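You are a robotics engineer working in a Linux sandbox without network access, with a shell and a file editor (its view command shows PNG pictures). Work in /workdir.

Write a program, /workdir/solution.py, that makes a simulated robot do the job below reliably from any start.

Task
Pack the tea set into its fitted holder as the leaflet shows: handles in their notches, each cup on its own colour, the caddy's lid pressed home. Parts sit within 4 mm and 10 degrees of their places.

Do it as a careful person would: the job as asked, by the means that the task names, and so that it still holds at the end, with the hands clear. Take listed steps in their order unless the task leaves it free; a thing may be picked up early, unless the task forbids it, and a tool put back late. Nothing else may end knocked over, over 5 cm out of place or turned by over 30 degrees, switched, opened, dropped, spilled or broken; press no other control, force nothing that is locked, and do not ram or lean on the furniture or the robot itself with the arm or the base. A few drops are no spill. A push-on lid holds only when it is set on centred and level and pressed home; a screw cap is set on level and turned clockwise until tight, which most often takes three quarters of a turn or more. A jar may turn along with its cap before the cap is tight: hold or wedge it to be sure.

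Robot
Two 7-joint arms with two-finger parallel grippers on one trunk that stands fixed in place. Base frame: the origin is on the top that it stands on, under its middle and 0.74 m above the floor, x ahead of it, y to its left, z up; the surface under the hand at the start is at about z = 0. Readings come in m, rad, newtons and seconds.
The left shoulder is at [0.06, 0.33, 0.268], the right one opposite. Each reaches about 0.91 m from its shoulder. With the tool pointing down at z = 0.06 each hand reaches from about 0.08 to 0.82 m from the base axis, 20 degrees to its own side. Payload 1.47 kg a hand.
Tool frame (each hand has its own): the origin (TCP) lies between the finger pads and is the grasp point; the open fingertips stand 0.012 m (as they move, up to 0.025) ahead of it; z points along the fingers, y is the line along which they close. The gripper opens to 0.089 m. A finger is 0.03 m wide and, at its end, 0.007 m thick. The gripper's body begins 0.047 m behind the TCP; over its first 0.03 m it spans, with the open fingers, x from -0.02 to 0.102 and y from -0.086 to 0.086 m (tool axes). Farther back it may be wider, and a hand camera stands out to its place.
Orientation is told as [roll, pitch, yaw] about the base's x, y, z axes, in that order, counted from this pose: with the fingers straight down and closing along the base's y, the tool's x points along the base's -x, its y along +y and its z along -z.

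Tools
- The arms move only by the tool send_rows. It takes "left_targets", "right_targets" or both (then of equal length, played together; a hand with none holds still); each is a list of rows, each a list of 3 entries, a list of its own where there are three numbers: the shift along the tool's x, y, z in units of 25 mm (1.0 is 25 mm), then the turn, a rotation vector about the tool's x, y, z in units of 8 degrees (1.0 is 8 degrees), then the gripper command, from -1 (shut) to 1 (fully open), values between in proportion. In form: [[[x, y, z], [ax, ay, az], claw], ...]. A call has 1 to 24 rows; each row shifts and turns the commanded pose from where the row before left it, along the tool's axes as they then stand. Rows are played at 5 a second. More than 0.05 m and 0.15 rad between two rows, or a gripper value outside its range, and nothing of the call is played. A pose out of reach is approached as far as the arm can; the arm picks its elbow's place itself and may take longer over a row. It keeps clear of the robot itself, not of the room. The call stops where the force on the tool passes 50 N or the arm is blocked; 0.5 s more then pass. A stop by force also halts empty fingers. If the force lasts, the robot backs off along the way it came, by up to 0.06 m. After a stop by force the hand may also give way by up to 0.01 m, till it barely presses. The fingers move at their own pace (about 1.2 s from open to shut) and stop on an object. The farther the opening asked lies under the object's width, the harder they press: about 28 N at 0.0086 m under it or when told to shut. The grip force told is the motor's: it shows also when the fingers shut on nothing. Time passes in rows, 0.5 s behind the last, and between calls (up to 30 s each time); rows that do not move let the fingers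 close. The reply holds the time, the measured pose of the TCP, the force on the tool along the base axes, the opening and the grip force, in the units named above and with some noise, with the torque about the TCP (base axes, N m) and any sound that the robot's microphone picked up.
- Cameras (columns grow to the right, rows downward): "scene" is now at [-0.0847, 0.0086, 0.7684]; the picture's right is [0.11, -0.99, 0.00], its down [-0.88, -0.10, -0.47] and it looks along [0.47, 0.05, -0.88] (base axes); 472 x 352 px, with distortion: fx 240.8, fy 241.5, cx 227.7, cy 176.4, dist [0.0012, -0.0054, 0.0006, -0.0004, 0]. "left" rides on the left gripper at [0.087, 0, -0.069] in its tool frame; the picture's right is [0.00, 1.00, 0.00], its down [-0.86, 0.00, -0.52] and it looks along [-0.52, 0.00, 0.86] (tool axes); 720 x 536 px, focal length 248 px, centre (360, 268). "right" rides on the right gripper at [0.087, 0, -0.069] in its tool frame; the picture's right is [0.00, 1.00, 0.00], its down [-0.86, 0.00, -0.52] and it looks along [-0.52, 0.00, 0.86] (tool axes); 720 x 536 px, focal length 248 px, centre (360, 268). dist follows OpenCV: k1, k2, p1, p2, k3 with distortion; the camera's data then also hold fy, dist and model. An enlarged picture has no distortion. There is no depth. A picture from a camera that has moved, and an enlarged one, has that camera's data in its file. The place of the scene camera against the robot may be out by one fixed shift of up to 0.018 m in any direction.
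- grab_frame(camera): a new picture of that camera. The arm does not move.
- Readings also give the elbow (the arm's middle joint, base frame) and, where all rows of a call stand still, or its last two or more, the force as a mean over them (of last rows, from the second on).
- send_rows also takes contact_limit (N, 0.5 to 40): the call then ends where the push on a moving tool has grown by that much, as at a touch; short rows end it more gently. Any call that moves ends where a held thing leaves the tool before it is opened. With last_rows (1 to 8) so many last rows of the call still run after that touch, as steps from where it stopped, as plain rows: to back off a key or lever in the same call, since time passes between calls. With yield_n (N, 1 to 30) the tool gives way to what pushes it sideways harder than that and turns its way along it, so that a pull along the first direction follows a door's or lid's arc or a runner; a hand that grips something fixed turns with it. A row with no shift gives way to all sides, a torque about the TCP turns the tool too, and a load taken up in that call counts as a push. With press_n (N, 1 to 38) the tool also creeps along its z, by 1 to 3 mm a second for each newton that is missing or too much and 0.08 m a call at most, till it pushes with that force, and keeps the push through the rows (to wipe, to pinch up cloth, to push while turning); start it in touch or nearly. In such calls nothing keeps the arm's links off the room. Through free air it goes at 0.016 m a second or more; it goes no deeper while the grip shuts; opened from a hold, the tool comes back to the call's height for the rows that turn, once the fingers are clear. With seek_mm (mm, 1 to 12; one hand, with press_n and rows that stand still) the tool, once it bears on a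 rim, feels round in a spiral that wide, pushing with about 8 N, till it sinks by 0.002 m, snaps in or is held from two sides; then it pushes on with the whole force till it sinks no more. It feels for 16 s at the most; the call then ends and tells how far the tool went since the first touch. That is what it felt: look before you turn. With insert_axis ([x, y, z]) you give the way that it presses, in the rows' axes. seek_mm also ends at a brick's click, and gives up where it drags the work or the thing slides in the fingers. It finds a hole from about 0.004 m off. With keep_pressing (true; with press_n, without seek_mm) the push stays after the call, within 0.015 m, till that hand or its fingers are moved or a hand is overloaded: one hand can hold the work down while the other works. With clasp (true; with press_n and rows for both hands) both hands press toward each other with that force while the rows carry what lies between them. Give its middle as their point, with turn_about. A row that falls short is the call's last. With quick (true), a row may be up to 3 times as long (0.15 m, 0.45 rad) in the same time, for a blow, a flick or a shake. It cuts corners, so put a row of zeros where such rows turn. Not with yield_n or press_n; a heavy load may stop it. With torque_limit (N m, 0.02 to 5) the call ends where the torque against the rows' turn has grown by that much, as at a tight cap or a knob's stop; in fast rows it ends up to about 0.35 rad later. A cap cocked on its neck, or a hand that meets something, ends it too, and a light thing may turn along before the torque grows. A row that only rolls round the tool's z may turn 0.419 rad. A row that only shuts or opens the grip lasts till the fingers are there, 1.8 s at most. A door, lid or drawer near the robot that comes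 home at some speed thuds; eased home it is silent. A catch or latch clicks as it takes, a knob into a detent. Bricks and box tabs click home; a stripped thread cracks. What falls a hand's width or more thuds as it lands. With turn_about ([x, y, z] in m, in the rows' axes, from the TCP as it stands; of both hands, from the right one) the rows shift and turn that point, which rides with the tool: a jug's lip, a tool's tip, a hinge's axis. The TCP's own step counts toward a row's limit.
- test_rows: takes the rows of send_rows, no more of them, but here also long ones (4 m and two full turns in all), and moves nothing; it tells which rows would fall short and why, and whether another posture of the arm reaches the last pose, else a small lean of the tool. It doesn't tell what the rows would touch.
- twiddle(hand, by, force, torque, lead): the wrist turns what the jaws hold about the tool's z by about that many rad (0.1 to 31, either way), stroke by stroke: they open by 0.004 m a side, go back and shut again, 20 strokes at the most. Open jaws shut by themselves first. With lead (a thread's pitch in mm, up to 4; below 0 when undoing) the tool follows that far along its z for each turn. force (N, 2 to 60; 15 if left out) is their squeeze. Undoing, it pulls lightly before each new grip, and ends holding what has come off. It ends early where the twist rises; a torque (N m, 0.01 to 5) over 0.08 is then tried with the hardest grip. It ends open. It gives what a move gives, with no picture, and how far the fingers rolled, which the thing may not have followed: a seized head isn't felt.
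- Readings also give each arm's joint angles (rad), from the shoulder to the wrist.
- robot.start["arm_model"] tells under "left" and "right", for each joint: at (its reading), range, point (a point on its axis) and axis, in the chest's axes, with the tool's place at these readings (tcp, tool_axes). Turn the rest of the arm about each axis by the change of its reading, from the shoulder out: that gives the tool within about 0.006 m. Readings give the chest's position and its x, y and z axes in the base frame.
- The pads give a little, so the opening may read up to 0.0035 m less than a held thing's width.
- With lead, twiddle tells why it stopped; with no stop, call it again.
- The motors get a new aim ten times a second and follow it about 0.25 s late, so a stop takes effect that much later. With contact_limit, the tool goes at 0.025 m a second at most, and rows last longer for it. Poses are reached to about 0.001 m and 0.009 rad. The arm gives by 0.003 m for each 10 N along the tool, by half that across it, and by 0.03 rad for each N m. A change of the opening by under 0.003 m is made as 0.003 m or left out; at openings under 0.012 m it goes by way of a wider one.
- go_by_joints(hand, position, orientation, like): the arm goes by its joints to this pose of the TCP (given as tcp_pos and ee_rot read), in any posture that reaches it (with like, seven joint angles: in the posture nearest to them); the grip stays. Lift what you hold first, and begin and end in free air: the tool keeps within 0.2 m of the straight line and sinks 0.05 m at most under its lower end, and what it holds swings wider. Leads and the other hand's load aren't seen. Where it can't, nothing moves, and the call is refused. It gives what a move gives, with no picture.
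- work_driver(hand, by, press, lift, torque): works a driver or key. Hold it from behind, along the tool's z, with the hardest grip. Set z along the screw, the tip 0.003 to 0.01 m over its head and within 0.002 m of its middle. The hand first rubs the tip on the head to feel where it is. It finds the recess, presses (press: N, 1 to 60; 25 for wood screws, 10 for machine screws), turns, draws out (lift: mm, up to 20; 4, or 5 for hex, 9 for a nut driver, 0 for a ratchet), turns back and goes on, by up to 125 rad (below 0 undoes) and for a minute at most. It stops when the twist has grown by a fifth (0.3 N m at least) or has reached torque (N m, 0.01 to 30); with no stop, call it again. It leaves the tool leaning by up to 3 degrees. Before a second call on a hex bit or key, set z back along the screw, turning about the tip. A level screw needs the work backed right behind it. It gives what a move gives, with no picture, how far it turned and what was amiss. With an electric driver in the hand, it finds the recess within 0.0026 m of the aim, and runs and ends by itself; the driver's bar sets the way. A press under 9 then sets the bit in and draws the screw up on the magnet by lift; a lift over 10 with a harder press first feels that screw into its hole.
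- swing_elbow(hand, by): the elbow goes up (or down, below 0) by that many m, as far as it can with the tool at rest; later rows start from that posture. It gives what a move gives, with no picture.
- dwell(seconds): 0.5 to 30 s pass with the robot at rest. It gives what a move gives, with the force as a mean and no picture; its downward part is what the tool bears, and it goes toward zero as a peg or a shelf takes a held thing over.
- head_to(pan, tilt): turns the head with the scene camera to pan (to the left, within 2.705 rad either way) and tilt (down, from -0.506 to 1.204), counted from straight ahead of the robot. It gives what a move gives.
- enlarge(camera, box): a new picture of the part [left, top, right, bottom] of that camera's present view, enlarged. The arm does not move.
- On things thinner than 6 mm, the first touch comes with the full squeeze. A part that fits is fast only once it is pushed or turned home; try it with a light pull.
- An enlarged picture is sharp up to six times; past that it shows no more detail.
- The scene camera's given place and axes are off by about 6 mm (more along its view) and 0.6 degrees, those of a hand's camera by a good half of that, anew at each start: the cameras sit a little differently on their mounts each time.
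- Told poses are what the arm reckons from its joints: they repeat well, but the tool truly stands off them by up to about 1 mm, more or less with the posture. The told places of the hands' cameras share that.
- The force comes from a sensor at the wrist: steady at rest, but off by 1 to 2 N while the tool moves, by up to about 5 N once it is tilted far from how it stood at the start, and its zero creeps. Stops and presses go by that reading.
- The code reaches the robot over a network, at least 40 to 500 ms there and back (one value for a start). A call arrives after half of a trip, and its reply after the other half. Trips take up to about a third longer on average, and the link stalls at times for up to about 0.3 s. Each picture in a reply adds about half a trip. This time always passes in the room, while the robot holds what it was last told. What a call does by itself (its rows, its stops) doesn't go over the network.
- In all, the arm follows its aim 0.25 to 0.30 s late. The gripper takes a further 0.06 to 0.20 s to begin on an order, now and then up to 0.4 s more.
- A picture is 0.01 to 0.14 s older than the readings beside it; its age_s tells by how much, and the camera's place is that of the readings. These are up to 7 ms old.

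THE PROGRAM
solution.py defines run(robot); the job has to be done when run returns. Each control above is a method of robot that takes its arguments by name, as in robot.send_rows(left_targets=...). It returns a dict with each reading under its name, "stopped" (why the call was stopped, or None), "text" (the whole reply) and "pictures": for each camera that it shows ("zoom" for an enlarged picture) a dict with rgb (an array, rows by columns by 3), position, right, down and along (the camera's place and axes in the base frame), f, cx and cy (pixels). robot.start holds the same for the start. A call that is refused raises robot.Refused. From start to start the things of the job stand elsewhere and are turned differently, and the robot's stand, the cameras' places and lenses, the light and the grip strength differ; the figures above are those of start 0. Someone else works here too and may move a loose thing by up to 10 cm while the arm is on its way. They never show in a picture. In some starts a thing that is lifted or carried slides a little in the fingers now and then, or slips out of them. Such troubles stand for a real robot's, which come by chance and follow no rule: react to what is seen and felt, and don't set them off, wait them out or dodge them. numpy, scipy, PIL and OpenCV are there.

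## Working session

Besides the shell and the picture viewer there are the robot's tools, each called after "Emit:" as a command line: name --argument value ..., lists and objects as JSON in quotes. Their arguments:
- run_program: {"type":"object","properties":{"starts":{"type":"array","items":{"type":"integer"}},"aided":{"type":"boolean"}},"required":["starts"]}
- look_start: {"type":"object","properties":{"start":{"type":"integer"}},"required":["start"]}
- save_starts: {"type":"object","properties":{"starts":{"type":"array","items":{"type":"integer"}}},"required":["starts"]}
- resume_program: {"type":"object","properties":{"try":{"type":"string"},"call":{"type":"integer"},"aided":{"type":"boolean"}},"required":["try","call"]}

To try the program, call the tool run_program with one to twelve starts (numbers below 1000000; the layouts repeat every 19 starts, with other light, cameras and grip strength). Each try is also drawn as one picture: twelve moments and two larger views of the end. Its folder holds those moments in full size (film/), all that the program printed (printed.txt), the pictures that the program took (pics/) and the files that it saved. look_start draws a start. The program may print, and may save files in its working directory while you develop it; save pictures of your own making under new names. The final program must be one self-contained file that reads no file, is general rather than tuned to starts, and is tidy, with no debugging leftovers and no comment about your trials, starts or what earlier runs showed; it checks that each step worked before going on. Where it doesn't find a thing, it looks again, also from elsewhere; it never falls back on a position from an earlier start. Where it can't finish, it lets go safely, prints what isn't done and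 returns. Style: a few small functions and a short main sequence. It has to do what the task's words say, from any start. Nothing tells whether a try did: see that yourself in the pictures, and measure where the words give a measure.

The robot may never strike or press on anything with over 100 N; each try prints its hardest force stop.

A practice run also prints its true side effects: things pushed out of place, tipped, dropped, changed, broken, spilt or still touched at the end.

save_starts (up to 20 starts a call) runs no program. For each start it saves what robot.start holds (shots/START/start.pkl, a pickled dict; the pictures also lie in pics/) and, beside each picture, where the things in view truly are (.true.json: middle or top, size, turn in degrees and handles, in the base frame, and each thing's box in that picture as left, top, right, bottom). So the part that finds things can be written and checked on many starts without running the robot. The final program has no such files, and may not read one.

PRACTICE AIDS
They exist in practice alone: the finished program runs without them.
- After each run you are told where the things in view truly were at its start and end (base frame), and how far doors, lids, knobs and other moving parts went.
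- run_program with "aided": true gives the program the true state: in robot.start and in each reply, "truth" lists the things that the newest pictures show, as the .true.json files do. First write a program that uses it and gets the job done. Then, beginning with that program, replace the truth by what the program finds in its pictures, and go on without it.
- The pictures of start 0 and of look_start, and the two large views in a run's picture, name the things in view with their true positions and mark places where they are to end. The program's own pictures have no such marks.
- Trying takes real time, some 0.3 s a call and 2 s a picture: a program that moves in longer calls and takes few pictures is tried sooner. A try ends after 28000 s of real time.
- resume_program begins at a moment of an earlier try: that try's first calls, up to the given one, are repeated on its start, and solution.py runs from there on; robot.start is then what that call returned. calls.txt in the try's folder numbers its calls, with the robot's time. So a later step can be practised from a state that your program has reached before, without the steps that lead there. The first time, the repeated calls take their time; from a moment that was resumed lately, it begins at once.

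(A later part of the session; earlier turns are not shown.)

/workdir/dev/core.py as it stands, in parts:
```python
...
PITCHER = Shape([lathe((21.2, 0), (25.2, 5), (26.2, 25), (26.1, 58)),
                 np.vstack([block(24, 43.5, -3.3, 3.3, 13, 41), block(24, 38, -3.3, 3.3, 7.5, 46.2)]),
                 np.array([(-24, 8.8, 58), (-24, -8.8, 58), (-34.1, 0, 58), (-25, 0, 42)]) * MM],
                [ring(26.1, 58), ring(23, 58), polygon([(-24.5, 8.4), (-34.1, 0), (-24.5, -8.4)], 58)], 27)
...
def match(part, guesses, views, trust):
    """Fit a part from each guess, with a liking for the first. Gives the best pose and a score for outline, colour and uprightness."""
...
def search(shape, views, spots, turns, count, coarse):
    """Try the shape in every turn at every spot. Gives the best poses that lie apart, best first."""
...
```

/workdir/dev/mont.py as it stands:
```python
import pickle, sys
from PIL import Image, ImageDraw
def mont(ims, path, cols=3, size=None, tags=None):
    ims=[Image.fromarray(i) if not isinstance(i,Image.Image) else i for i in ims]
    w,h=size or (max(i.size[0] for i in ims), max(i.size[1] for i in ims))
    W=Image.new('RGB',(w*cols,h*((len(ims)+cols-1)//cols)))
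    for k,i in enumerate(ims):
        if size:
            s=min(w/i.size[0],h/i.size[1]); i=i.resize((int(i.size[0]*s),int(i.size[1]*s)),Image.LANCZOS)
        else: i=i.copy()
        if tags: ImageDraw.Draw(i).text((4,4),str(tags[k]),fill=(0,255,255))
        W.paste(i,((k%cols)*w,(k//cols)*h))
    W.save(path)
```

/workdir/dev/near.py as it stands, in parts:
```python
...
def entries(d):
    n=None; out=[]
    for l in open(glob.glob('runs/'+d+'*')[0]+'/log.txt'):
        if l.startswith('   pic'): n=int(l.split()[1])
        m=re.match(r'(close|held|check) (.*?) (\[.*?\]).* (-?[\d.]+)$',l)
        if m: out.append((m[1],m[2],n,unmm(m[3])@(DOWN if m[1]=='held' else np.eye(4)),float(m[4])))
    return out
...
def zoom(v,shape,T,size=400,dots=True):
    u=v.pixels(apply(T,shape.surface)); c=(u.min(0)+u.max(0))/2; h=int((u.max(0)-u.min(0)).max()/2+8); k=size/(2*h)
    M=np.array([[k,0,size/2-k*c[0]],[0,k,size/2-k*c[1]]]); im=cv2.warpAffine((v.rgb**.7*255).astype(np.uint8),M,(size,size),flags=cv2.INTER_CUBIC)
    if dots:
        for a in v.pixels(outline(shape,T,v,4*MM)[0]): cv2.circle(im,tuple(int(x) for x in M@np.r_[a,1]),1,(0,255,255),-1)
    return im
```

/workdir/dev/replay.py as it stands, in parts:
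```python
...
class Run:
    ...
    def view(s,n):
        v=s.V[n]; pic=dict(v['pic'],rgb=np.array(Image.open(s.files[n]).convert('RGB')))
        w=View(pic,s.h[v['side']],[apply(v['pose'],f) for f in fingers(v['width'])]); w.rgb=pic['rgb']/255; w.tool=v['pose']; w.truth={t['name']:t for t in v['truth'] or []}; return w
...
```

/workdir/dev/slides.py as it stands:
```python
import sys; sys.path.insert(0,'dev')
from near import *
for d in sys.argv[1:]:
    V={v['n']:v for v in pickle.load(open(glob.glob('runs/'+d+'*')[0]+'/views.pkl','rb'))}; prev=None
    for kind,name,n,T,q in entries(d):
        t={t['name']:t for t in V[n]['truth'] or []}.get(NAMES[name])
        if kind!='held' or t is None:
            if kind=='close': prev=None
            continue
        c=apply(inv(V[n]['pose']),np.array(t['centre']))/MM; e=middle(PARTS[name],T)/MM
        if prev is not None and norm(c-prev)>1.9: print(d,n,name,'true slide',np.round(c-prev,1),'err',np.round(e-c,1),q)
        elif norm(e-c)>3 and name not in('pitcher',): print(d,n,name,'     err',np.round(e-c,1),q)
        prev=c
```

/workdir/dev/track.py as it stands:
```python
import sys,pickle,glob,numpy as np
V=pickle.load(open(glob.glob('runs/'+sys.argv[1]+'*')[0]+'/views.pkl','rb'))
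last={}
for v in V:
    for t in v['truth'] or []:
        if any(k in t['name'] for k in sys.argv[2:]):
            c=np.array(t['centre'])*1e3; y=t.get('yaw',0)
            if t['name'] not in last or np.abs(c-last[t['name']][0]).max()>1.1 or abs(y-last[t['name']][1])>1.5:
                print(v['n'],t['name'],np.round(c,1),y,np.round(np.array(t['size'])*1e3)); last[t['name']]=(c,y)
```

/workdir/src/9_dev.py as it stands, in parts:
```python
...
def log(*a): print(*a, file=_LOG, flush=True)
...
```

Emit:
run_program --starts '[54,55,56,57,58]' --aided true

```text
start 54: the program ran to its end; ended at 636 s after 319 calls; force stops 0; side effects: none; picture: runs/020_start54/film.png
truly, at the start (base frame, m): clay teapot middle [0.41, 0.284, 0.032], turned 166.0 degrees; deep infuser middle [0.413, 0.487, 0.022], turned 150.0 degrees; clay teapot lid middle [0.34, 0.405, 0.02], turned -90.0 degrees; white pitcher middle [0.288, 0.278, 0.035], turned 7.0 degrees; shallow sieve middle [0.197, 0.434, 0.015], turned -133.0 degrees; small white cup middle [0.185, -0.139, 0.022], turned -143.0 degrees; small green cup middle [0.368, -0.266, 0.024], turned 0.0 degrees; small blue cup middle [0.296, -0.21, 0.024], turned 38.0 degrees; small yellow cup middle [0.456, -0.059, 0.024], turned -162.0 degrees; red tea caddy middle [0.325, -0.131, 0.034], turned 113.0 degrees; bamboo tongs middle [0.465, 0.08, 0.014], turned -90.0 degrees; gold caddy lid middle [0.469, -0.205, 0.014], turned 4.0 degrees; fitted tea holder middle [0.32, 0.08, 0.02], turned -90.0 degrees; tea board middle [0.35, 0.08, 0.003], turned -90.0 degrees; tea set leaflet middle [0.625, 0.08, 0.133], turned -90.0 degrees
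truly, at the end (base frame, m): clay teapot middle [0.369, 0.16, 0.046], turned -90.0 degrees; deep infuser middle [0.369, 0.162, 0.058], turned -1.0 degrees; clay teapot lid middle [0.368, 0.162, 0.082], turned -120.0 degrees; white pitcher middle [0.369, 0.053, 0.049], turned -90.0 degrees; shallow sieve middle [0.368, 0.058, 0.073], turned -177.0 degrees; small white cup middle [0.295, 0.176, 0.038], turned -113.0 degrees; small green cup middle [0.295, 0.112, 0.038], turned 90.0 degrees; small blue cup middle [0.294, 0.049, 0.038], turned 68.0 degrees; small yellow cup middle [0.295, -0.016, 0.038], turned -42.0 degrees; red tea caddy middle [0.369, -0.022, 0.048], turned 172.0 degrees; bamboo tongs middle [0.248, 0.08, 0.036], turned -90.0 degrees; gold caddy lid middle [0.369, -0.022, 0.072], turned 63.0 degrees
The tea set is packed.

start 55: the program ran to its end; ended at 762 s after 414 calls; force stops 0; side effects: none; picture: runs/020_start55/film.png
truly, at the start (base frame, m): clay teapot middle [0.469, 0.191, 0.032], turned 80.0 degrees; deep infuser middle [0.486, 0.366, 0.024], turned 39.0 degrees; clay teapot lid middle [0.333, 0.389, 0.02], turned 46.0 degrees; white pitcher middle [0.255, 0.238, 0.035], turned 97.0 degrees; shallow sieve middle [0.165, 0.361, 0.009], turned 30.0 degrees; small white cup middle [0.486, -0.236, 0.024], turned -34.0 degrees; small green cup middle [0.431, -0.363, 0.024], turned 43.0 degrees; small blue cup middle [0.286, -0.264, 0.024], turned 134.0 degrees; small yellow cup middle [0.362, -0.156, 0.024], turned -4.0 degrees; red tea caddy middle [0.447, -0.15, 0.034], turned -168.0 degrees; bamboo tongs middle [0.467, -0.026, 0.014], turned 67.0 degrees; gold caddy lid middle [0.503, -0.327,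 0.014], turned -85.0 degrees; tea set leaflet middle [0.622, 0.02, 0.133], turned -90.0 degrees; fitted tea holder middle [0.32, 0.03, 0.02], turned -90.0 degrees; tea board middle [0.35, 0.03, 0.003], turned -90.0 degrees
truly, at the end (base frame, m): clay teapot middle [0.369, 0.111, 0.046], turned -90.0 degrees; deep infuser middle [0.369, 0.112, 0.058], turned -60.0 degrees; clay teapot lid middle [0.369, 0.111, 0.082], turned -4.0 degrees; white pitcher middle [0.369, 0.002, 0.049], turned -90.0 degrees; shallow sieve middle [0.369, 0.008, 0.073], turned -50.0 degrees; small white cup middle [0.294, 0.126, 0.038], turned -6.0 degrees; small green cup middle [0.295, 0.062, 0.038], turned 173.0 degrees; small blue cup middle [0.295, -0.002, 0.038], turned -152.0 degrees; small yellow cup middle [0.295, -0.066, 0.038], turned 57.0 degrees; red tea caddy middle [0.368, -0.074, 0.048], turned -153.0 degrees; bamboo tongs middle [0.248, 0.028, 0.036], turned -90.0 degrees; gold caddy lid middle [0.368, -0.074, 0.072], turned -66.0 degrees
pitcher: it does not go into its seat
teapot lid: the grip missed it
The tea set is packed.

start 56: the program ran to its end; ended at 709 s after 293 calls; force stops 0; side effects: none; picture: runs/020_start56/film.png
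truly, at the start (base frame, m): clay teapot middle [0.394, 0.195, 0.032], turned -104.0 degrees; deep infuser middle [0.403, 0.394, 0.021], turned -66.0 degrees; clay teapot lid middle [0.206, 0.19, 0.02], turned 15.0 degrees; white pitcher middle [0.293, 0.197, 0.035], turned -168.0 degrees; shallow sieve middle [0.193, 0.335, 0.014], turned 25.0 degrees; small white cup middle [0.415, -0.402, 0.024], turned 69.0 degrees; small green cup middle [0.238, -0.258, 0.024], turned 104.0 degrees; small blue cup middle [0.28, -0.324, 0.024], turned 77.0 degrees; small yellow cup middle [0.311, -0.239, 0.024], turned 19.0 degrees; red tea caddy middle [0.453, -0.205, 0.034], turned -30.0 degrees; bamboo tongs middle [0.465, -0.02, 0.014], turned -90.0 degrees; gold caddy lid middle [0.479, -0.361, 0.014], turned -177.0 degrees; tea set leaflet middle [0.625, -0.02, 0.133], turned -90.0 degrees; fitted tea holder middle [0.32, -0.02, 0.02], turned -90.0 degrees; tea board middle [0.35, -0.02, 0.003], turned -90.0 degrees
truly, at the end (base frame, m): clay teapot middle [0.368, 0.061, 0.046], turned -89.0 degrees; deep infuser middle [0.369, 0.061, 0.058], turned 157.0 degrees; clay teapot lid middle [0.369, 0.062, 0.082], turned -15.0 degrees; white pitcher middle [0.368, -0.046, 0.049], turned -90.0 degrees; shallow sieve middle [0.368, -0.041, 0.073], turned -38.0 degrees; small white cup middle [0.294, 0.077, 0.038], turned 69.0 degrees; small green cup middle [0.294, 0.012, 0.038], turned 163.0 degrees; small blue cup middle [0.295, -0.051, 0.038], turned 152.0 degrees; small yellow cup middle [0.295, -0.116, 0.038], turned -25.0 degrees; red tea caddy middle [0.368, -0.123, 0.048], turned 30.0 degrees; bamboo tongs middle [0.247, -0.019, 0.036], turned -90.0 degrees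; gold caddy lid middle [0.368, -0.123, 0.072], turned -147.0 degrees
The tea set is packed.

start 57: the program ran to its end; ended at 682 s after 313 calls; force stops 0; side effects: none; picture: runs/020_start57/film.png
truly, at the start (base frame, m): clay teapot middle [0.466, 0.24, 0.032], turned -78.0 degrees; deep infuser middle [0.422, 0.442, 0.021], turned -43.0 degrees; clay teapot lid middle [0.494, 0.377, 0.02], turned -177.0 degrees; white pitcher middle [0.239, 0.248, 0.035], turned -170.0 degrees; shallow sieve middle [0.225, 0.421, 0.015], turned -51.0 degrees; small white cup middle [0.404, -0.357, 0.024], turned -133.0 degrees; small green cup middle [0.39, -0.255, 0.024], turned 153.0 degrees; small blue cup middle [0.289, -0.247, 0.024], turned 37.0 degrees; small yellow cup middle [0.379, -0.179, 0.024], turned -105.0 degrees; red tea caddy middle [0.445, -0.18, 0.034], turned -90.0 degrees; bamboo tongs middle [0.493, -0.035, 0.014], turned -80.0 degrees; gold caddy lid middle [0.182, -0.081, 0.011], turned -14.0 degrees; fitted tea holder middle [0.32, 0.03, 0.02], turned -90.0 degrees; tea set leaflet middle [0.625, 0.03, 0.133], turned -90.0 degrees; tea board middle [0.35, 0.03, 0.003], turned -90.0 degrees
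truly, at the end (base frame, m): clay teapot middle [0.368, 0.111, 0.046], turned -90.0 degrees; deep infuser middle [0.369, 0.111, 0.058], turned -177.0 degrees; clay teapot lid middle [0.369, 0.111, 0.082], turned 122.0 degrees; white pitcher middle [0.368, 0.003, 0.049], turned -89.0 degrees; shallow sieve middle [0.368, 0.007, 0.073], turned 156.0 degrees; small white cup middle [0.295, 0.127, 0.038], turned -117.0 degrees; small green cup middle [0.294, 0.063, 0.038], turned -162.0 degrees; small blue cup middle [0.295, -0.002, 0.038], turned 113.0 degrees; small yellow cup middle [0.295, -0.066, 0.038], turned -14.0 degrees; red tea caddy middle [0.368, -0.073, 0.048], turned -45.0 degrees; bamboo tongs middle [0.248, 0.031, 0.036], turned -90.0 degrees; gold caddy lid middle [0.368, -0.073, 0.072], turned 48.0 degrees
The tea set is packed.

start 58: the program ran to its end; ended at 739 s after 336 calls; force stops 0; side effects: none; picture: runs/020_start58/film.png
truly, at the start (base frame, m): clay teapot middle [0.418, 0.185, 0.032], turned 146.0 degrees; deep infuser middle [0.435, 0.316, 0.024], turned 61.0 degrees; clay teapot lid middle [0.286, 0.378, 0.02], turned 95.0 degrees; white pitcher middle [0.26, 0.207, 0.035], turned -139.0 degrees; shallow sieve middle [0.204, 0.333, 0.015], turned -61.0 degrees; small white cup middle [0.41, -0.287, 0.024], turned -168.0 degrees; small green cup middle [0.515, -0.382, 0.022], turned -141.0 degrees; small blue cup middle [0.298, -0.3, 0.024], turned -15.0 degrees; small yellow cup middle [0.401, -0.21, 0.024], turned -36.0 degrees; red tea caddy middle [0.475, -0.179, 0.034], turned -169.0 degrees; bamboo tongs middle [0.465, -0.02, 0.014], turned -90.0 degrees; gold caddy lid middle [0.359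, -0.398, 0.014], turned 155.0 degrees; tea set leaflet middle [0.626, -0.088, 0.133], turned -90.0 degrees; fitted tea holder middle [0.32, -0.02, 0.02], turned -90.0 degrees; tea board middle [0.35, -0.02, 0.003], turned -90.0 degrees
truly, at the end (base frame, m): clay teapot middle [0.368, 0.061, 0.046], turned -90.0 degrees; deep infuser middle [0.369, 0.062, 0.058], turned 47.0 degrees; clay teapot lid middle [0.369, 0.062, 0.082], turned 20.0 degrees; white pitcher middle [0.369, -0.046, 0.049], turned -89.0 degrees; shallow sieve middle [0.368, -0.041, 0.073], turned -123.0 degrees; small white cup middle [0.294, 0.077, 0.038], turned -166.0 degrees; small green cup middle [0.295, 0.013, 0.038], turned -53.0 degrees; small blue cup middle [0.295, -0.052, 0.038], turned 30.0 degrees; small yellow cup middle [0.295, -0.116, 0.038], turned -141.0 degrees; red tea caddy middle [0.369, -0.122, 0.048], turned -139.0 degrees; bamboo tongs middle [0.248, -0.019, 0.036], turned -90.0 degrees; gold caddy lid middle [0.369, -0.122, 0.072], turned -116.0 degrees
The tea set is packed.
```

```bash
cd /workdir && for s in 54 55 56 57 58; do grep "^check" runs/020_start$s/log.txt | tail -8 | awk '{printf "%s ", $NF}'; echo; done; grep "^check" runs/020_start55/log.txt | tail -8;  ./H 020_start55 | grep -A48 "plan pitcher" | grep -v "refit\|found [^p]" | head -36; python dev/track.py 020_start55 pitcher; python dev/slides.py 020_start5{4,5,6,7,8}
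```

```text
0.77 0.58 0.69 0.83 0.85 0.84 0.83 0.78 
0.76 0.60 0.69 0.82 0.84 0.82 0.83 0.77 
0.75 0.61 0.71 0.80 0.83 0.82 0.83 0.75 
0.76 0.52 0.64 0.83 0.86 0.84 0.81 0.77 
0.74 0.54 0.68 0.80 0.81 0.79 0.81 0.75 
check sieve [1.0 -0.4 -0.0 | -0.0 -0.0 0.0] 0.76
check teapot lid [0.4 -0.1 0.0 | 0.0 -0.0 0.0] 0.60
check caddy lid [-1.2 1.8 -0.0 | 0.0 0.0 -0.0] 0.69
check white cup [0.2 -0.5 0.0 | -0.0 0.0 0.0] 0.82
check green cup [-0.2 0.8 0.0 | -0.0 0.0 0.0] 0.84
check blue cup [0.3 0.1 -0.0 | 0.0 0.0 0.0] 0.82
check yellow cup [0.6 0.1 0.0 | -0.0 -0.0 -0.0] 0.83
check tongs [1.7 0.5 0.0 | 0.0 0.0 0.2] 0.77
96:plan pitcher left (0, 150, 0) (0, 150, 0) 0.19 0.09 tries 1
99:close pitcher [256.3 232.8 6.1 | -0.3 0.1 96.8] moved [0.4 -0.2 -0.2 | 0.0 -0.1 -0.4] 0.66
105:held pitcher [-11.7 0.1 71.3 | 0.2 0.4 150.4] slid [-10.5 6.0 -20.0 | -0.1 0.4 -0.4] 0.31
109:held pitcher [-6.2 -0.4 65.7 | -0.1 -0.2 140.9] slid [5.0 -2.3 5.7 | 0.2 -0.6 9.5] 0.54
111:hover [320.0 29.9 34.5 | -0.0 -0.0 -0.1] off [4.9 -2.9 5.5 | 0.1 -0.5 9.9]
114:held pitcher [-6.3 -0.4 65.8 | -0.1 -0.2 148.4] slid [-0.1 0.1 -0.1 | 0.0 -0.0 -7.5] 0.45
116:hover [320.2 30.0 34.1 | -0.0 -0.0 -0.1] off [-0.3 0.4 0.0 | 0.1 0.1 -7.8]
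119:held pitcher [-6.2 -0.4 65.7 | -0.0 -0.2 140.8] slid [0.1 -0.1 0.1 | -0.0 0.0 7.6] 0.52
121:hover [319.7 30.0 34.2 | -0.0 -0.0 -0.1] off [0.7 0.1 0.2 | 0.0 -0.3 7.7]
124:held pitcher [-6.4 -0.4 65.8 | -0.1 -0.2 148.3] slid [-0.1 0.1 -0.1 | 0.0 0.0 -7.6] 0.44
126:hover [319.9 30.1 34.4 | -0.0 -0.0 -0.1] off [-0.3 0.4 -0.2 | -0.0 0.1 -7.4]
129:lowered pitcher [0.3 0.7 7.0 | 0.1 0.1 -0.2]
133:held pitcher [-10.8 1.4 70.8 | 1.1 0.1 138.9] slid [-4.8 0.8 -5.0 | -1.2 0.2 9.4] 0.41
135:hover [319.9 30.1 34.3 | -0.0 -0.0 -0.1] off [-4.1 1.1 -5.4 | -1.1 0.4 9.7]
138:held pitcher [-10.6 1.2 70.9 | 1.2 -0.2 139.0] slid [0.3 -0.0 -0.1 | -0.1 -0.3 -0.1] 0.39
140:hover [319.8 30.0 34.6 | -0.0 -0.0 -0.1] off [0.1 -0.3 -0.3 | -0.3 -0.5 -0.1]
143:lowered pitcher [-1.5 0.9 6.1 | -0.2 0.0 -0.1]
147:held pitcher [-10.9 1.1 70.9 | 1.0 -0.0 149.0] slid [-0.2 0.2 -0.0 | 0.1 0.4 -10.1] 0.34
149:hover [320.1 30.1 34.3 | -0.0 -0.0 -0.1] off [-0.8 -0.1 -0.7 | 0.4 0.4 -9.7]
152:held pitcher [-10.8 1.3 70.7 | 1.0 0.1 139.0] slid [-0.0 -0.2 0.2 | 0.0 -0.0 10.1] 0.43
154:hover [319.8 30.0 34.3 | -0.0 -0.0 -0.1] off [0.2 -0.4 0.8 | -0.2 0.0 10.0]
157:held pitcher [-10.9 1.1 71.0 | 1.3 0.1 148.2] slid [0.0 0.3 -0.3 | -0.3 0.1 -9.3] 0.34
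159:hover [320.0 30.0 34.3 | -0.0 -0.0 -0.1] off [-0.2 0.2 -0.5 | -0.0 0.3 -9.2]
162:held pitcher [-10.8 1.3 70.8 | 1.0 0.1 138.9] slid [0.0 -0.3 0.3 | 0.2 -0.2 9.4] 0.42
164:hover [319.9 30.2 34.4 | -0.0 -0.0 -0.1] off [0.2 -0.3 0.0 | 0.2 -0.1 9.3]
167:lowered pitcher [-0.6 -0.0 7.6 | -0.0 -0.0 0.0]
170:stand up [290.8 278.9 99.1 | 0.0 0.0 167.2] part [280.0 280.0 28.4 | -1.0 0.1 28.3]
175:SETBACK pitcher it does not go into its seat
196:found pitcher [285.5 279.3 6.0 | 0.0 -0.2 30.5] 0.73
201:plan pitcher left (0, 180, 0) (0, 180, 0) 0.01 0.01 tries 1
204:close pitcher [285.6 279.6 6.0 | -0.1 -0.1 30.7] moved [0.2 0.2 0.1 | -0.1 0.1 0.2] 0.65
210:held pitcher [-6.0 -0.4 65.4 | -0.0 0.2 -180.0] slid [-5.6 0.9 -15.5 | 0.2 0.2 -0.2] 0.46
214:held pitcher [-6.0 -0.3 65.3 | 0.0 0.3 -179.9] slid [-0.1 -0.1 0.1 | -0.1 0.1 -0.0] 0.64
216:hover [319.9 30.0 34.3 | -0.0 -0.0 -0.0] off [0.7 0.4 -1.0 | -0.3 0.0 0.3]
219:lowered pitcher [0.1 1.2 0.2 | -0.0 0.0 0.3]
223:check pitcher [0.9 0.5 -0.0 | 0.0 0.0 0.2] 0.73
6 white pitcher [255. 238.  35.] 97.0 [78. 52. 58.]
83 white pitcher [252. 232.  35.] 106.0 [78. 52. 58.]
86 white pitcher [366.  -1.  90.] -80.0 [78. 52. 58.]
88 white pitcher [368.   3.  85.] -90.0 [78. 52. 58.]
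90 white pitcher [369.   3.  85.] -83.0 [78. 52. 58.]
92 white pitcher [368.   3.  85.] -90.0 [78. 52. 58.]
97 white pitcher [369.   2.  85.] -82.0 [78. 52. 58.]
99 white pitcher [365.  -1.  90.] -92.0 [78. 52. 58.]
106 white pitcher [367.  -2.  91.] -82.0 [78. 52. 58.]
108 white pitcher [365.  -1.  90.] -92.0 [78. 52. 58.]
110 white pitcher [367.  -2.  90.] -83.0 [78. 52. 58.]
125 white pitcher [290. 282.  35.] 31.0 [78. 52. 58.]
142 white pitcher [286. 280.  35.] 30.0 [78. 52. 58.]
145 white pitcher [368.   2.  84.] -90.0 [78. 52. 58.]
150 white pitcher [368.   2.  49.] -90.0 [78. 52. 58.]
020_start54 281 yellow cup true slide [ 2.  -0.3  0.4] err [-1.3  0.6 -0.2] 0.62
020_start55 272 caddy lid true slide [-0.4 -0.1  2. ] err [ 1.6  0.  -1. ] 0.42
020_start55 298 white cup true slide [-0.5 -0.   4.6] err [ 0.6  0.2 -0.7] 0.57
020_start55 380 tongs true slide [ 1.9  0.5 -0.1] err [-1.8 -0.3  0.4] 0.68
020_start55 385 tongs      err [-2.8 -0.4  2.5] 0.66
020_start55 394 tongs      err [-2.6 -0.1  2. ] 0.66
020_start58 65 teapot true slide [-0.5  1.3  1.4] err [ 0.6 -1.6 -0.1] 0.59
020_start58 243 green cup true slide [1.3 0.1 3. ] err [-0.4 -0.7  0.7] 0.53
```

```bash
cd /workdir && sed -n '100,104p;205,209p' runs/020_start55/log.txt | cut -c1-190; grep -h "held pitcher" runs/0*/log.txt | awk '{gsub(/[\[\]]/," "); if ($(NF-5)<-8) print}' | cut -c1-130; grep -l "held pitcher.*slid \[[-0-9. ]* -[12][0-9]\.[0-9] |" runs/*/log.txt; python - <<'EOF'
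import sys; sys.path.insert(0,'dev')
from replay import *
from near import zoom,entries
from mont import mont
R=Run('020_start55'); ims=[];tags=[]
for kind,name,n,T,q in entries('020_start55'):
    if name=='pitcher' and n in (78,83,86,88,90,92,137,142):
        v=R.view(n); P=v.tool@T if kind=='held' else T; ims.append(zoom(v,PITCHER,P,330)); tags.append((n,q))
mont(ims,'view/a.png',4,None,tags)
EOF
```

```text
   rows left 2 {} [256.0 233.0 101.1 | 0.2 0.0 -113.0] off [0.1 0.2 0.2 | 0.1 -0.1 -0.2] w 64.7 [-0.7  0.1  0.1] None 218.7 
   rows left 12 {'contact_limit': 5} [255.7 232.9 57.4 | 0.2 0.0 -113.0] off [-0.1 -0.3 -1.1 | 0.1 -0.1 -0.2] w 64.7 [0.1 0.1 0.1] None 222.0 
   rows left 2 {} [256.0 232.6 57.5 | 0.2 0.0 -113.3] off [-0.2 0.4 -0.1 | -0.0 -0.0 0.2] w 51.9 [-0.1 -0.2  0.3] None 223.9 
   rows left 3 {} [255.8 232.5 72.7 | 0.2 0.0 -113.3] off [-0.2 -0.1 -0.2 | -0.0 0.0 -0.0] w 51.3 [-0.1 -0.4 -0.1] None 226.0 
   pic 83 left
   rows left 2 {} [284.6 279.5 101.6 | 0.1 0.1 -149.0] off [-0.9 -0.2 -0.4 | 0.0 0.1 -0.2] w 64.7 [-0.5 -0.1  0.4] None 311.6 
   rows left 12 {'contact_limit': 5} [285.8 280.2 55.8 | 0.0 0.0 -149.5] off [0.5 -0.3 0.4 | 0.1 -0.1 0.2] w 64.7 [-0.2 -0.1  0.3] None 314.6 
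   rows left 2 {} [285.7 280.2 55.9 | 0.0 0.0 -149.5] off [-0.1 -0.1 -0.1 | 0.0 0.0 0.0] w 51.9 [-0.2 -0.3  0.5] None 316.2 
   rows left 3 {} [285.9 280.1 71.9 | 0.1 0.1 -149.5] off [0.1 0.2 -1.0 | -0.1 0.1 0.0] w 51.9 [-0.5 -0.4  1.1] None 317.4 
   pic 142 left
held pitcher  8.0 -0.8 60.7 | -5.0 -9.2 -149.9  slid  6.0 3.6 -11.1 | 4.4 -9.2 0.0  0.22
held pitcher  0.3 -0.5 62.3 | -0.9 2.0 164.5  slid  1.0 0.2 -12.9 | 0.9 1.8 0.7  0.22
held pitcher  -4.8 0.3 66.2 | 0.1 -0.1 -146.7  slid  -4.6 -2.3 -15.8 | 0.1 0.1 -3.1  0.49
held pitcher  -11.7 0.1 71.3 | 0.2 0.4 150.4  slid  -10.5 6.0 -20.0 | -0.1 0.4 -0.4  0.31
held pitcher  -6.0 -0.4 65.4 | -0.0 0.2 -180.0  slid  -5.6 0.9 -15.5 | 0.2 0.2 -0.2  0.46
runs/015_start44/log.txt
runs/019_start50/log.txt
runs/020_start55/log.txt
```

View /workdir/view/a.png

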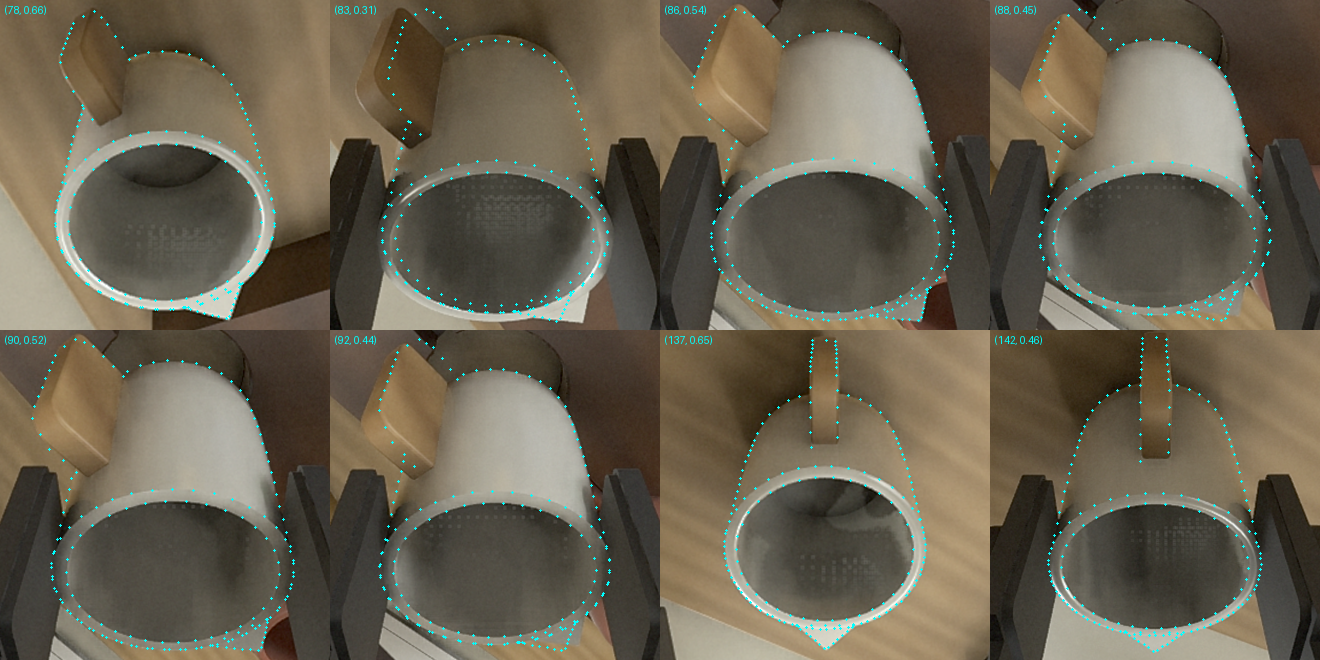

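```bash
cd /workdir && cat > dev/t_grips.py <<'EOF'
import sys,glob,re
for name in sys.argv[1:]:
  for f in sorted(glob.glob('runs/0[12]*/log.txt')):
    L=open(f).read().split('\n')
    for i,l in enumerate(L):
        if re.match(f'plan {name} (left|right)',l):
            blk=[]
            for m in L[i+1:i+30]:
                if m.startswith(('plan','lowered')): break
                blk.append(m)
                if m.startswith('SETBACK'): break
            h=[k for k,m in enumerate(blk) if m.startswith('held')]
            if not h: continue
            rows=[m for m in blk[:h[0]] if m.startswith('   rows')]; after=[m for m in blk[h[0]:] if m.startswith('   rows')]
            W=lambda m:re.search(r' w ([\d.]+)',m)[1]; T=lambda m:float(re.search(r'(?:None|one) ([\d.]+)',m)[1]) if re.search(r'(?:None|one) ([\d.]+)',m) else 0
            print(f[5:16],l[5:].split(')')[0][-18:],'w',W(rows[-2]),W(rows[-1]),W(after[0]) if after else '','dt %.1f'%(T(rows[-2])-T(rows[-3])),re.search(r'slid \[([^|]*)',blk[h[0]])[1] if 'slid' in blk[h[0]] else '','LEFT' if any('left the tool' in m for m in blk) else '')
EOF
python dev/t_grips.py pitcher | grep -v 017_; python dev/t_grips.py caddy | grep -v 017_
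```

```text
010_start19 tcher left (0, 210 w 52.1 52.1 52.1 dt 1.9 0.1 0.4 0.2  
010_start20 tcher left (0, 210 w 51.9 51.9 51.9 dt 2.3 0.1 0.9 0.2  
012_start38 er left (0, 210, 0 w 52.1 52.1 52.1 dt 1.6 -0.2 1.1 0.3  
012_start40 er left (0, 180, 0 w 52.0 52.0 14.0 dt 1.7 -0.4 -0.3 -0.0  LEFT
012_start40 er left (0, 150, 0 w 52.0 52.0 52.0 dt 1.7 -0.2 0.9 0.0  
012_start42 er left (0, 180, 0 w 51.9 51.9 51.9 dt 2.1 0.0 1.0 0.5  
012_start43  left (-30, 150, 0 w 52.0 52.0 52.0 dt 1.9 0.7 0.9 0.6  
012_start45 er left (0, 210, 0 w 52.1 52.1 52.1 dt 2.1 0.1 0.1 -0.0  
015_start44 er left (0, 210, 0 w 52.1 52.1 50.0 dt 1.7 0.3 -0.5 0.1  
015_start44 er left (0, 165, 0 w 50.0 50.0 50.4 dt 1.9 -0.3 0.0 0.2  
015_start44 er left (0, 165, 0 w 50.4 50.4 50.4 dt 1.6 -0.3 -0.2 0.2  
015_start46 er left (0, 210, 0 w 51.9 51.9 51.9 dt 1.7 0.1 -0.6 0.3  
018_start47 er left (0, 195, 0 w 50.4 50.4 50.4 dt 1.9 -0.3 0.1 -0.1  
018_start48 er left (0, 180, 0 w 52.1 52.1 52.1 dt 2.0 0.6 -0.4 -0.2  
018_start48 r right (0, 210, 0 w 52.1 52.1 52.1 dt 2.3 1.9 1.0 0.2  
018_start51 er left (0, 165, 0 w 49.9 49.9 49.9 dt 2.3 0.2 -0.2 -0.2  
018_start53 er left (0, 195, 0 w 49.9 49.9 49.9 dt 2.1 0.4 0.1 -0.0  
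019_start48 er left (0, 180, 0 w 52.1 52.1 52.1 dt 1.7 0.7 -0.2 0.0  
019_start49 er left (0, 210, 0 w 52.0 52.0 52.0 dt 1.6 0.4 -0.1 0.1  
019_start50 er left (0, 210, 0 w 52.0 52.0 52.0 dt 2.3 -4.6 -2.3 -15.8  
019_start52 er left (0, 150, 0 w 51.8 51.8 51.8 dt 1.5 -0.0 -0.1 -0.0  
020_start54 er left (0, 180, 0 w 52.1 52.1 52.1 dt 1.7 -0.6 0.4 0.1  
020_start55 er left (0, 150, 0 w 51.9 51.3 51.3 dt 1.9 -10.5 6.0 -20.0  
020_start55 er left (0, 180, 0 w 51.9 51.9 51.9 dt 1.6 -5.6 0.9 -15.5  
020_start56 er left (0, 210, 0 w 52.0 52.0 52.0 dt 2.4 0.1 -0.3 -0.0  
020_start57 er left (0, 210, 0 w 51.9 51.9 51.9 dt 2.1 -0.0 0.2 0.2  
020_start58 er left (0, 210, 0 w 52.2 52.2 52.2 dt 2.2 0.3 0.3 0.0  
010_start20 addy right (0, 225 w 41.2 41.2 41.2 dt 1.9 0.4 0.3 1.6  
012_start38 y right (0, 195, 0 w 41.6 41.6 41.6 dt 2.2 0.9 0.1 1.7  
012_start40 y right (0, 210, 0 w 42.1 42.1 42.1 dt 1.7 -0.1 -0.0 2.9  
012_start41 y right (0, 210, 0 w 41.6 41.6 41.6 dt 1.6 0.5 0.5 0.7  
012_start42 y right (0, 195, 0 w 42.0 42.0 42.0 dt 1.8 -1.4 -0.7 -1.7  
012_start42 y right (0, 255, 0 w 42.0 42.0 42.0 dt 2.1 -2.2 -7.1 -1.1  
012_start43 y right (0, 195, 0 w 41.5 41.5 41.5 dt 2.0 -0.7 -0.6 -0.8  
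012_start45 dy left (0, 135, 0 w 41.7 41.7 41.7 dt 1.6 -0.4 0.0 0.4  
015_start44 y right (0, 180, 0 w 41.2 41.2 41.2 dt 2.3 -0.6 -0.3 -0.2  
015_start46 y right (0, 210, 0 w 41.7 41.7 41.7 dt 1.6 0.1 -0.2 0.0  
018_start47 y right (0, 210, 0 w 41.6 41.6 41.6 dt 1.9 0.1 -0.9 -0.3  
018_start48 y right (0, 210, 0 w 41.5 41.5 41.5 dt 2.0 0.8 -0.2 -0.7  
018_start51 y right (0, 225, 0 w 41.2 41.2 41.2 dt 2.0 -0.2 -0.3 -0.2  
018_start53 y right (0, 210, 0 w 42.1 42.1 26.5 dt 2.3 0.2 0.0 -0.7  LEFT
018_start53 y right (0, 210, 0 w 41.2 41.2 41.2 dt 2.2 0.2 -0.3 -0.7  
019_start48 y right (0, 210, 0 w 41.5 41.5 20.8 dt 1.7 0.7 -0.6 -0.5  LEFT
019_start48 right (75, 105, 10 w 41.8 41.8 41.8 dt 1.7 0.6 -2.4 -0.3  
019_start48 y right (0, 195, 0 w 41.5 41.5 41.5 dt 2.2 0.1 -0.7 -1.9  
019_start49 y right (0, 225, 0 w 41.6 41.6 41.6 dt 1.4 0.2 -1.0 -0.4  
019_start50 y right (0, 210, 0 w 41.5 41.5 41.5 dt 1.7 0.0 -0.1 -0.3  
019_start52 y right (0, 165, 0 w 41.3 41.3 41.3 dt 1.9 -0.2 -0.1 -0.1  
020_start54 y right (0, 180, 0 w 41.9 41.9 41.9 dt 1.6 -0.0 -0.4 -0.4  
020_start55 y right (0, 225, 0 w 41.2 41.2 41.2 dt 1.6 -0.4 0.1 -0.3  
020_start56 y right (0, 180, 0 w 41.6 41.6 41.6 dt 2.6 -0.4 -0.2 -0.1  
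020_start57 y right (0, 195, 0 w 41.7 41.7 41.7 dt 2.4 0.1 0.7 -0.3  
020_start58 y right (0, 210, 0 w 42.0 42.0 42.0 dt 2.2 -0.2 -0.3 -0.1  
```

```bash
cd /workdir && python dev/t_grips.py teapot | grep -v 017_ | awk '{print $(NF-10),$(NF-8),$(NF-7),$(NF-5)}' | sort | uniq -c | head -40; grep -h "held teapot \[" runs/01[2589]*/log.txt runs/02*/log.txt | awk '{gsub(/[\[\]]/," "); y=$(NF-1); if (y>1.5||y<-1.5) print}' | cut -c1-120;  ./H 015_start44 | grep "pitcher" | cut -c1-110 | head -24
```

```text
      1 (0, w 55.1 55.1
      1 (0, w 56.8 56.8
      5 150, w 56.7 56.7
      4 150, w 56.8 56.8
      1 150, w 57.0 57.0
      1 165, w 54.7 54.7
      1 165, w 54.8 54.8
      1 165, w 55.1 55.1
      2 165, w 55.2 55.2
      1 165, w 55.3 55.3
      1 195, w 54.8 54.8
      1 195, w 55.4 55.4
      2 210, w 56.7 56.7
held teapot  0.2 -0.4 56.4 | -0.1 -0.0 147.7  slid  0.3 0.3 -15.4 | 0.1 -0.2 2.7  0.43
held teapot  0.5 0.0 57.0 | 0.4 0.2 142.1  slid  -0.0 -0.5 -0.6 | -0.6 0.2 5.6  0.59
52:found pitcher [317.1 285.3 6.2 | 0.0 0.2 -145.1] 0.72
96:plan pitcher left (0, 210, 0) (0, 210, 0) 0.28 0.03 tries 1
99:close pitcher [316.8 284.8 6.1 | -0.1 0.2 -145.0] moved [0.5 0.2 -0.2 | -0.2 0.0 0.1] 0.68
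105:held pitcher [1.0 -0.5 49.6 | -0.6 0.0 -150.0] slid [0.3 -0.5 0.1 | 0.3 0.1 -0.3] 0.45
109:held pitcher [8.0 -0.8 60.7 | -5.0 -9.2 -149.9] slid [6.0 3.6 -11.1 | 4.4 -9.2 0.0] 0.22
114:held pitcher [-4.1 -0.9 60.9 | 5.4 10.8 -152.1] slid [-10.4 -5.8 2.1 | -10.3 20.1 0.5] 0.12
121:SETBACK pitcher it is not in the hand as it should be
139:found pitcher [377.0 317.8 6.0 | -0.1 -0.2 82.2] 0.73
144:plan pitcher left (0, 165, 0) (0, 165, 0) 0.06 0.03 tries 1
147:close pitcher [377.0 318.1 6.0 | -0.1 -0.1 81.8] moved [0.2 0.1 0.0 | 0.0 0.1 -0.4] 0.58
153:held pitcher [-0.6 -0.0 49.3 | -0.0 0.2 165.2] slid [-0.3 0.0 0.2 | 0.1 0.2 0.0] 0.46
157:held pitcher [0.3 -0.5 62.3 | -0.9 2.0 164.5] slid [1.0 0.2 -12.9 | 0.9 1.8 0.7] 0.22
162:held pitcher [-0.3 -0.4 61.1 | -0.6 2.4 164.5] slid [-0.7 0.1 1.1 | -0.3 0.4 -0.0] 0.21
167:held pitcher [-8.2 0.2 60.3 | -2.5 11.3 164.8] slid [-7.7 1.6 0.5 | 2.0 8.9 -0.3] 0.18
172:held pitcher [-0.1 -0.1 49.4 | -0.2 0.9 164.2] slid [5.6 -1.3 12.3 | -2.5 -10.4 1.0] 0.12
179:SETBACK pitcher it is not in the hand as it should be
224:found pitcher [379.1 324.4 6.1 | -0.3 -0.1 83.3] 0.69
248:found pitcher [379.0 324.7 5.9 | -0.1 -0.3 82.9] 0.73
249:plan pitcher left (0, 165, 0) (0, 165, 0) 0.05 0.03 tries 1
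252:close pitcher [379.1 324.8 6.0 | -0.0 -0.1 82.9] moved [0.1 -0.1 0.1 | 0.1 0.2 -0.0] 0.56
258:held pitcher [-0.0 -0.3 50.7 | -0.3 -0.4 164.9] slid [-0.3 -0.2 0.2 | 0.2 -0.1 -0.3] 0.48
262:held pitcher [-0.1 -0.2 50.6 | -0.2 -0.2 164.7] slid [-0.1 -0.0 0.1 | -0.1 0.2 0.2] 0.57
267:lowered pitcher [0.1 0.3 0.2 | 0.1 -0.0 -0.0]
271:check pitcher [0.1 0.5 0.0 | 0.0 0.0 0.1] 0.69
```

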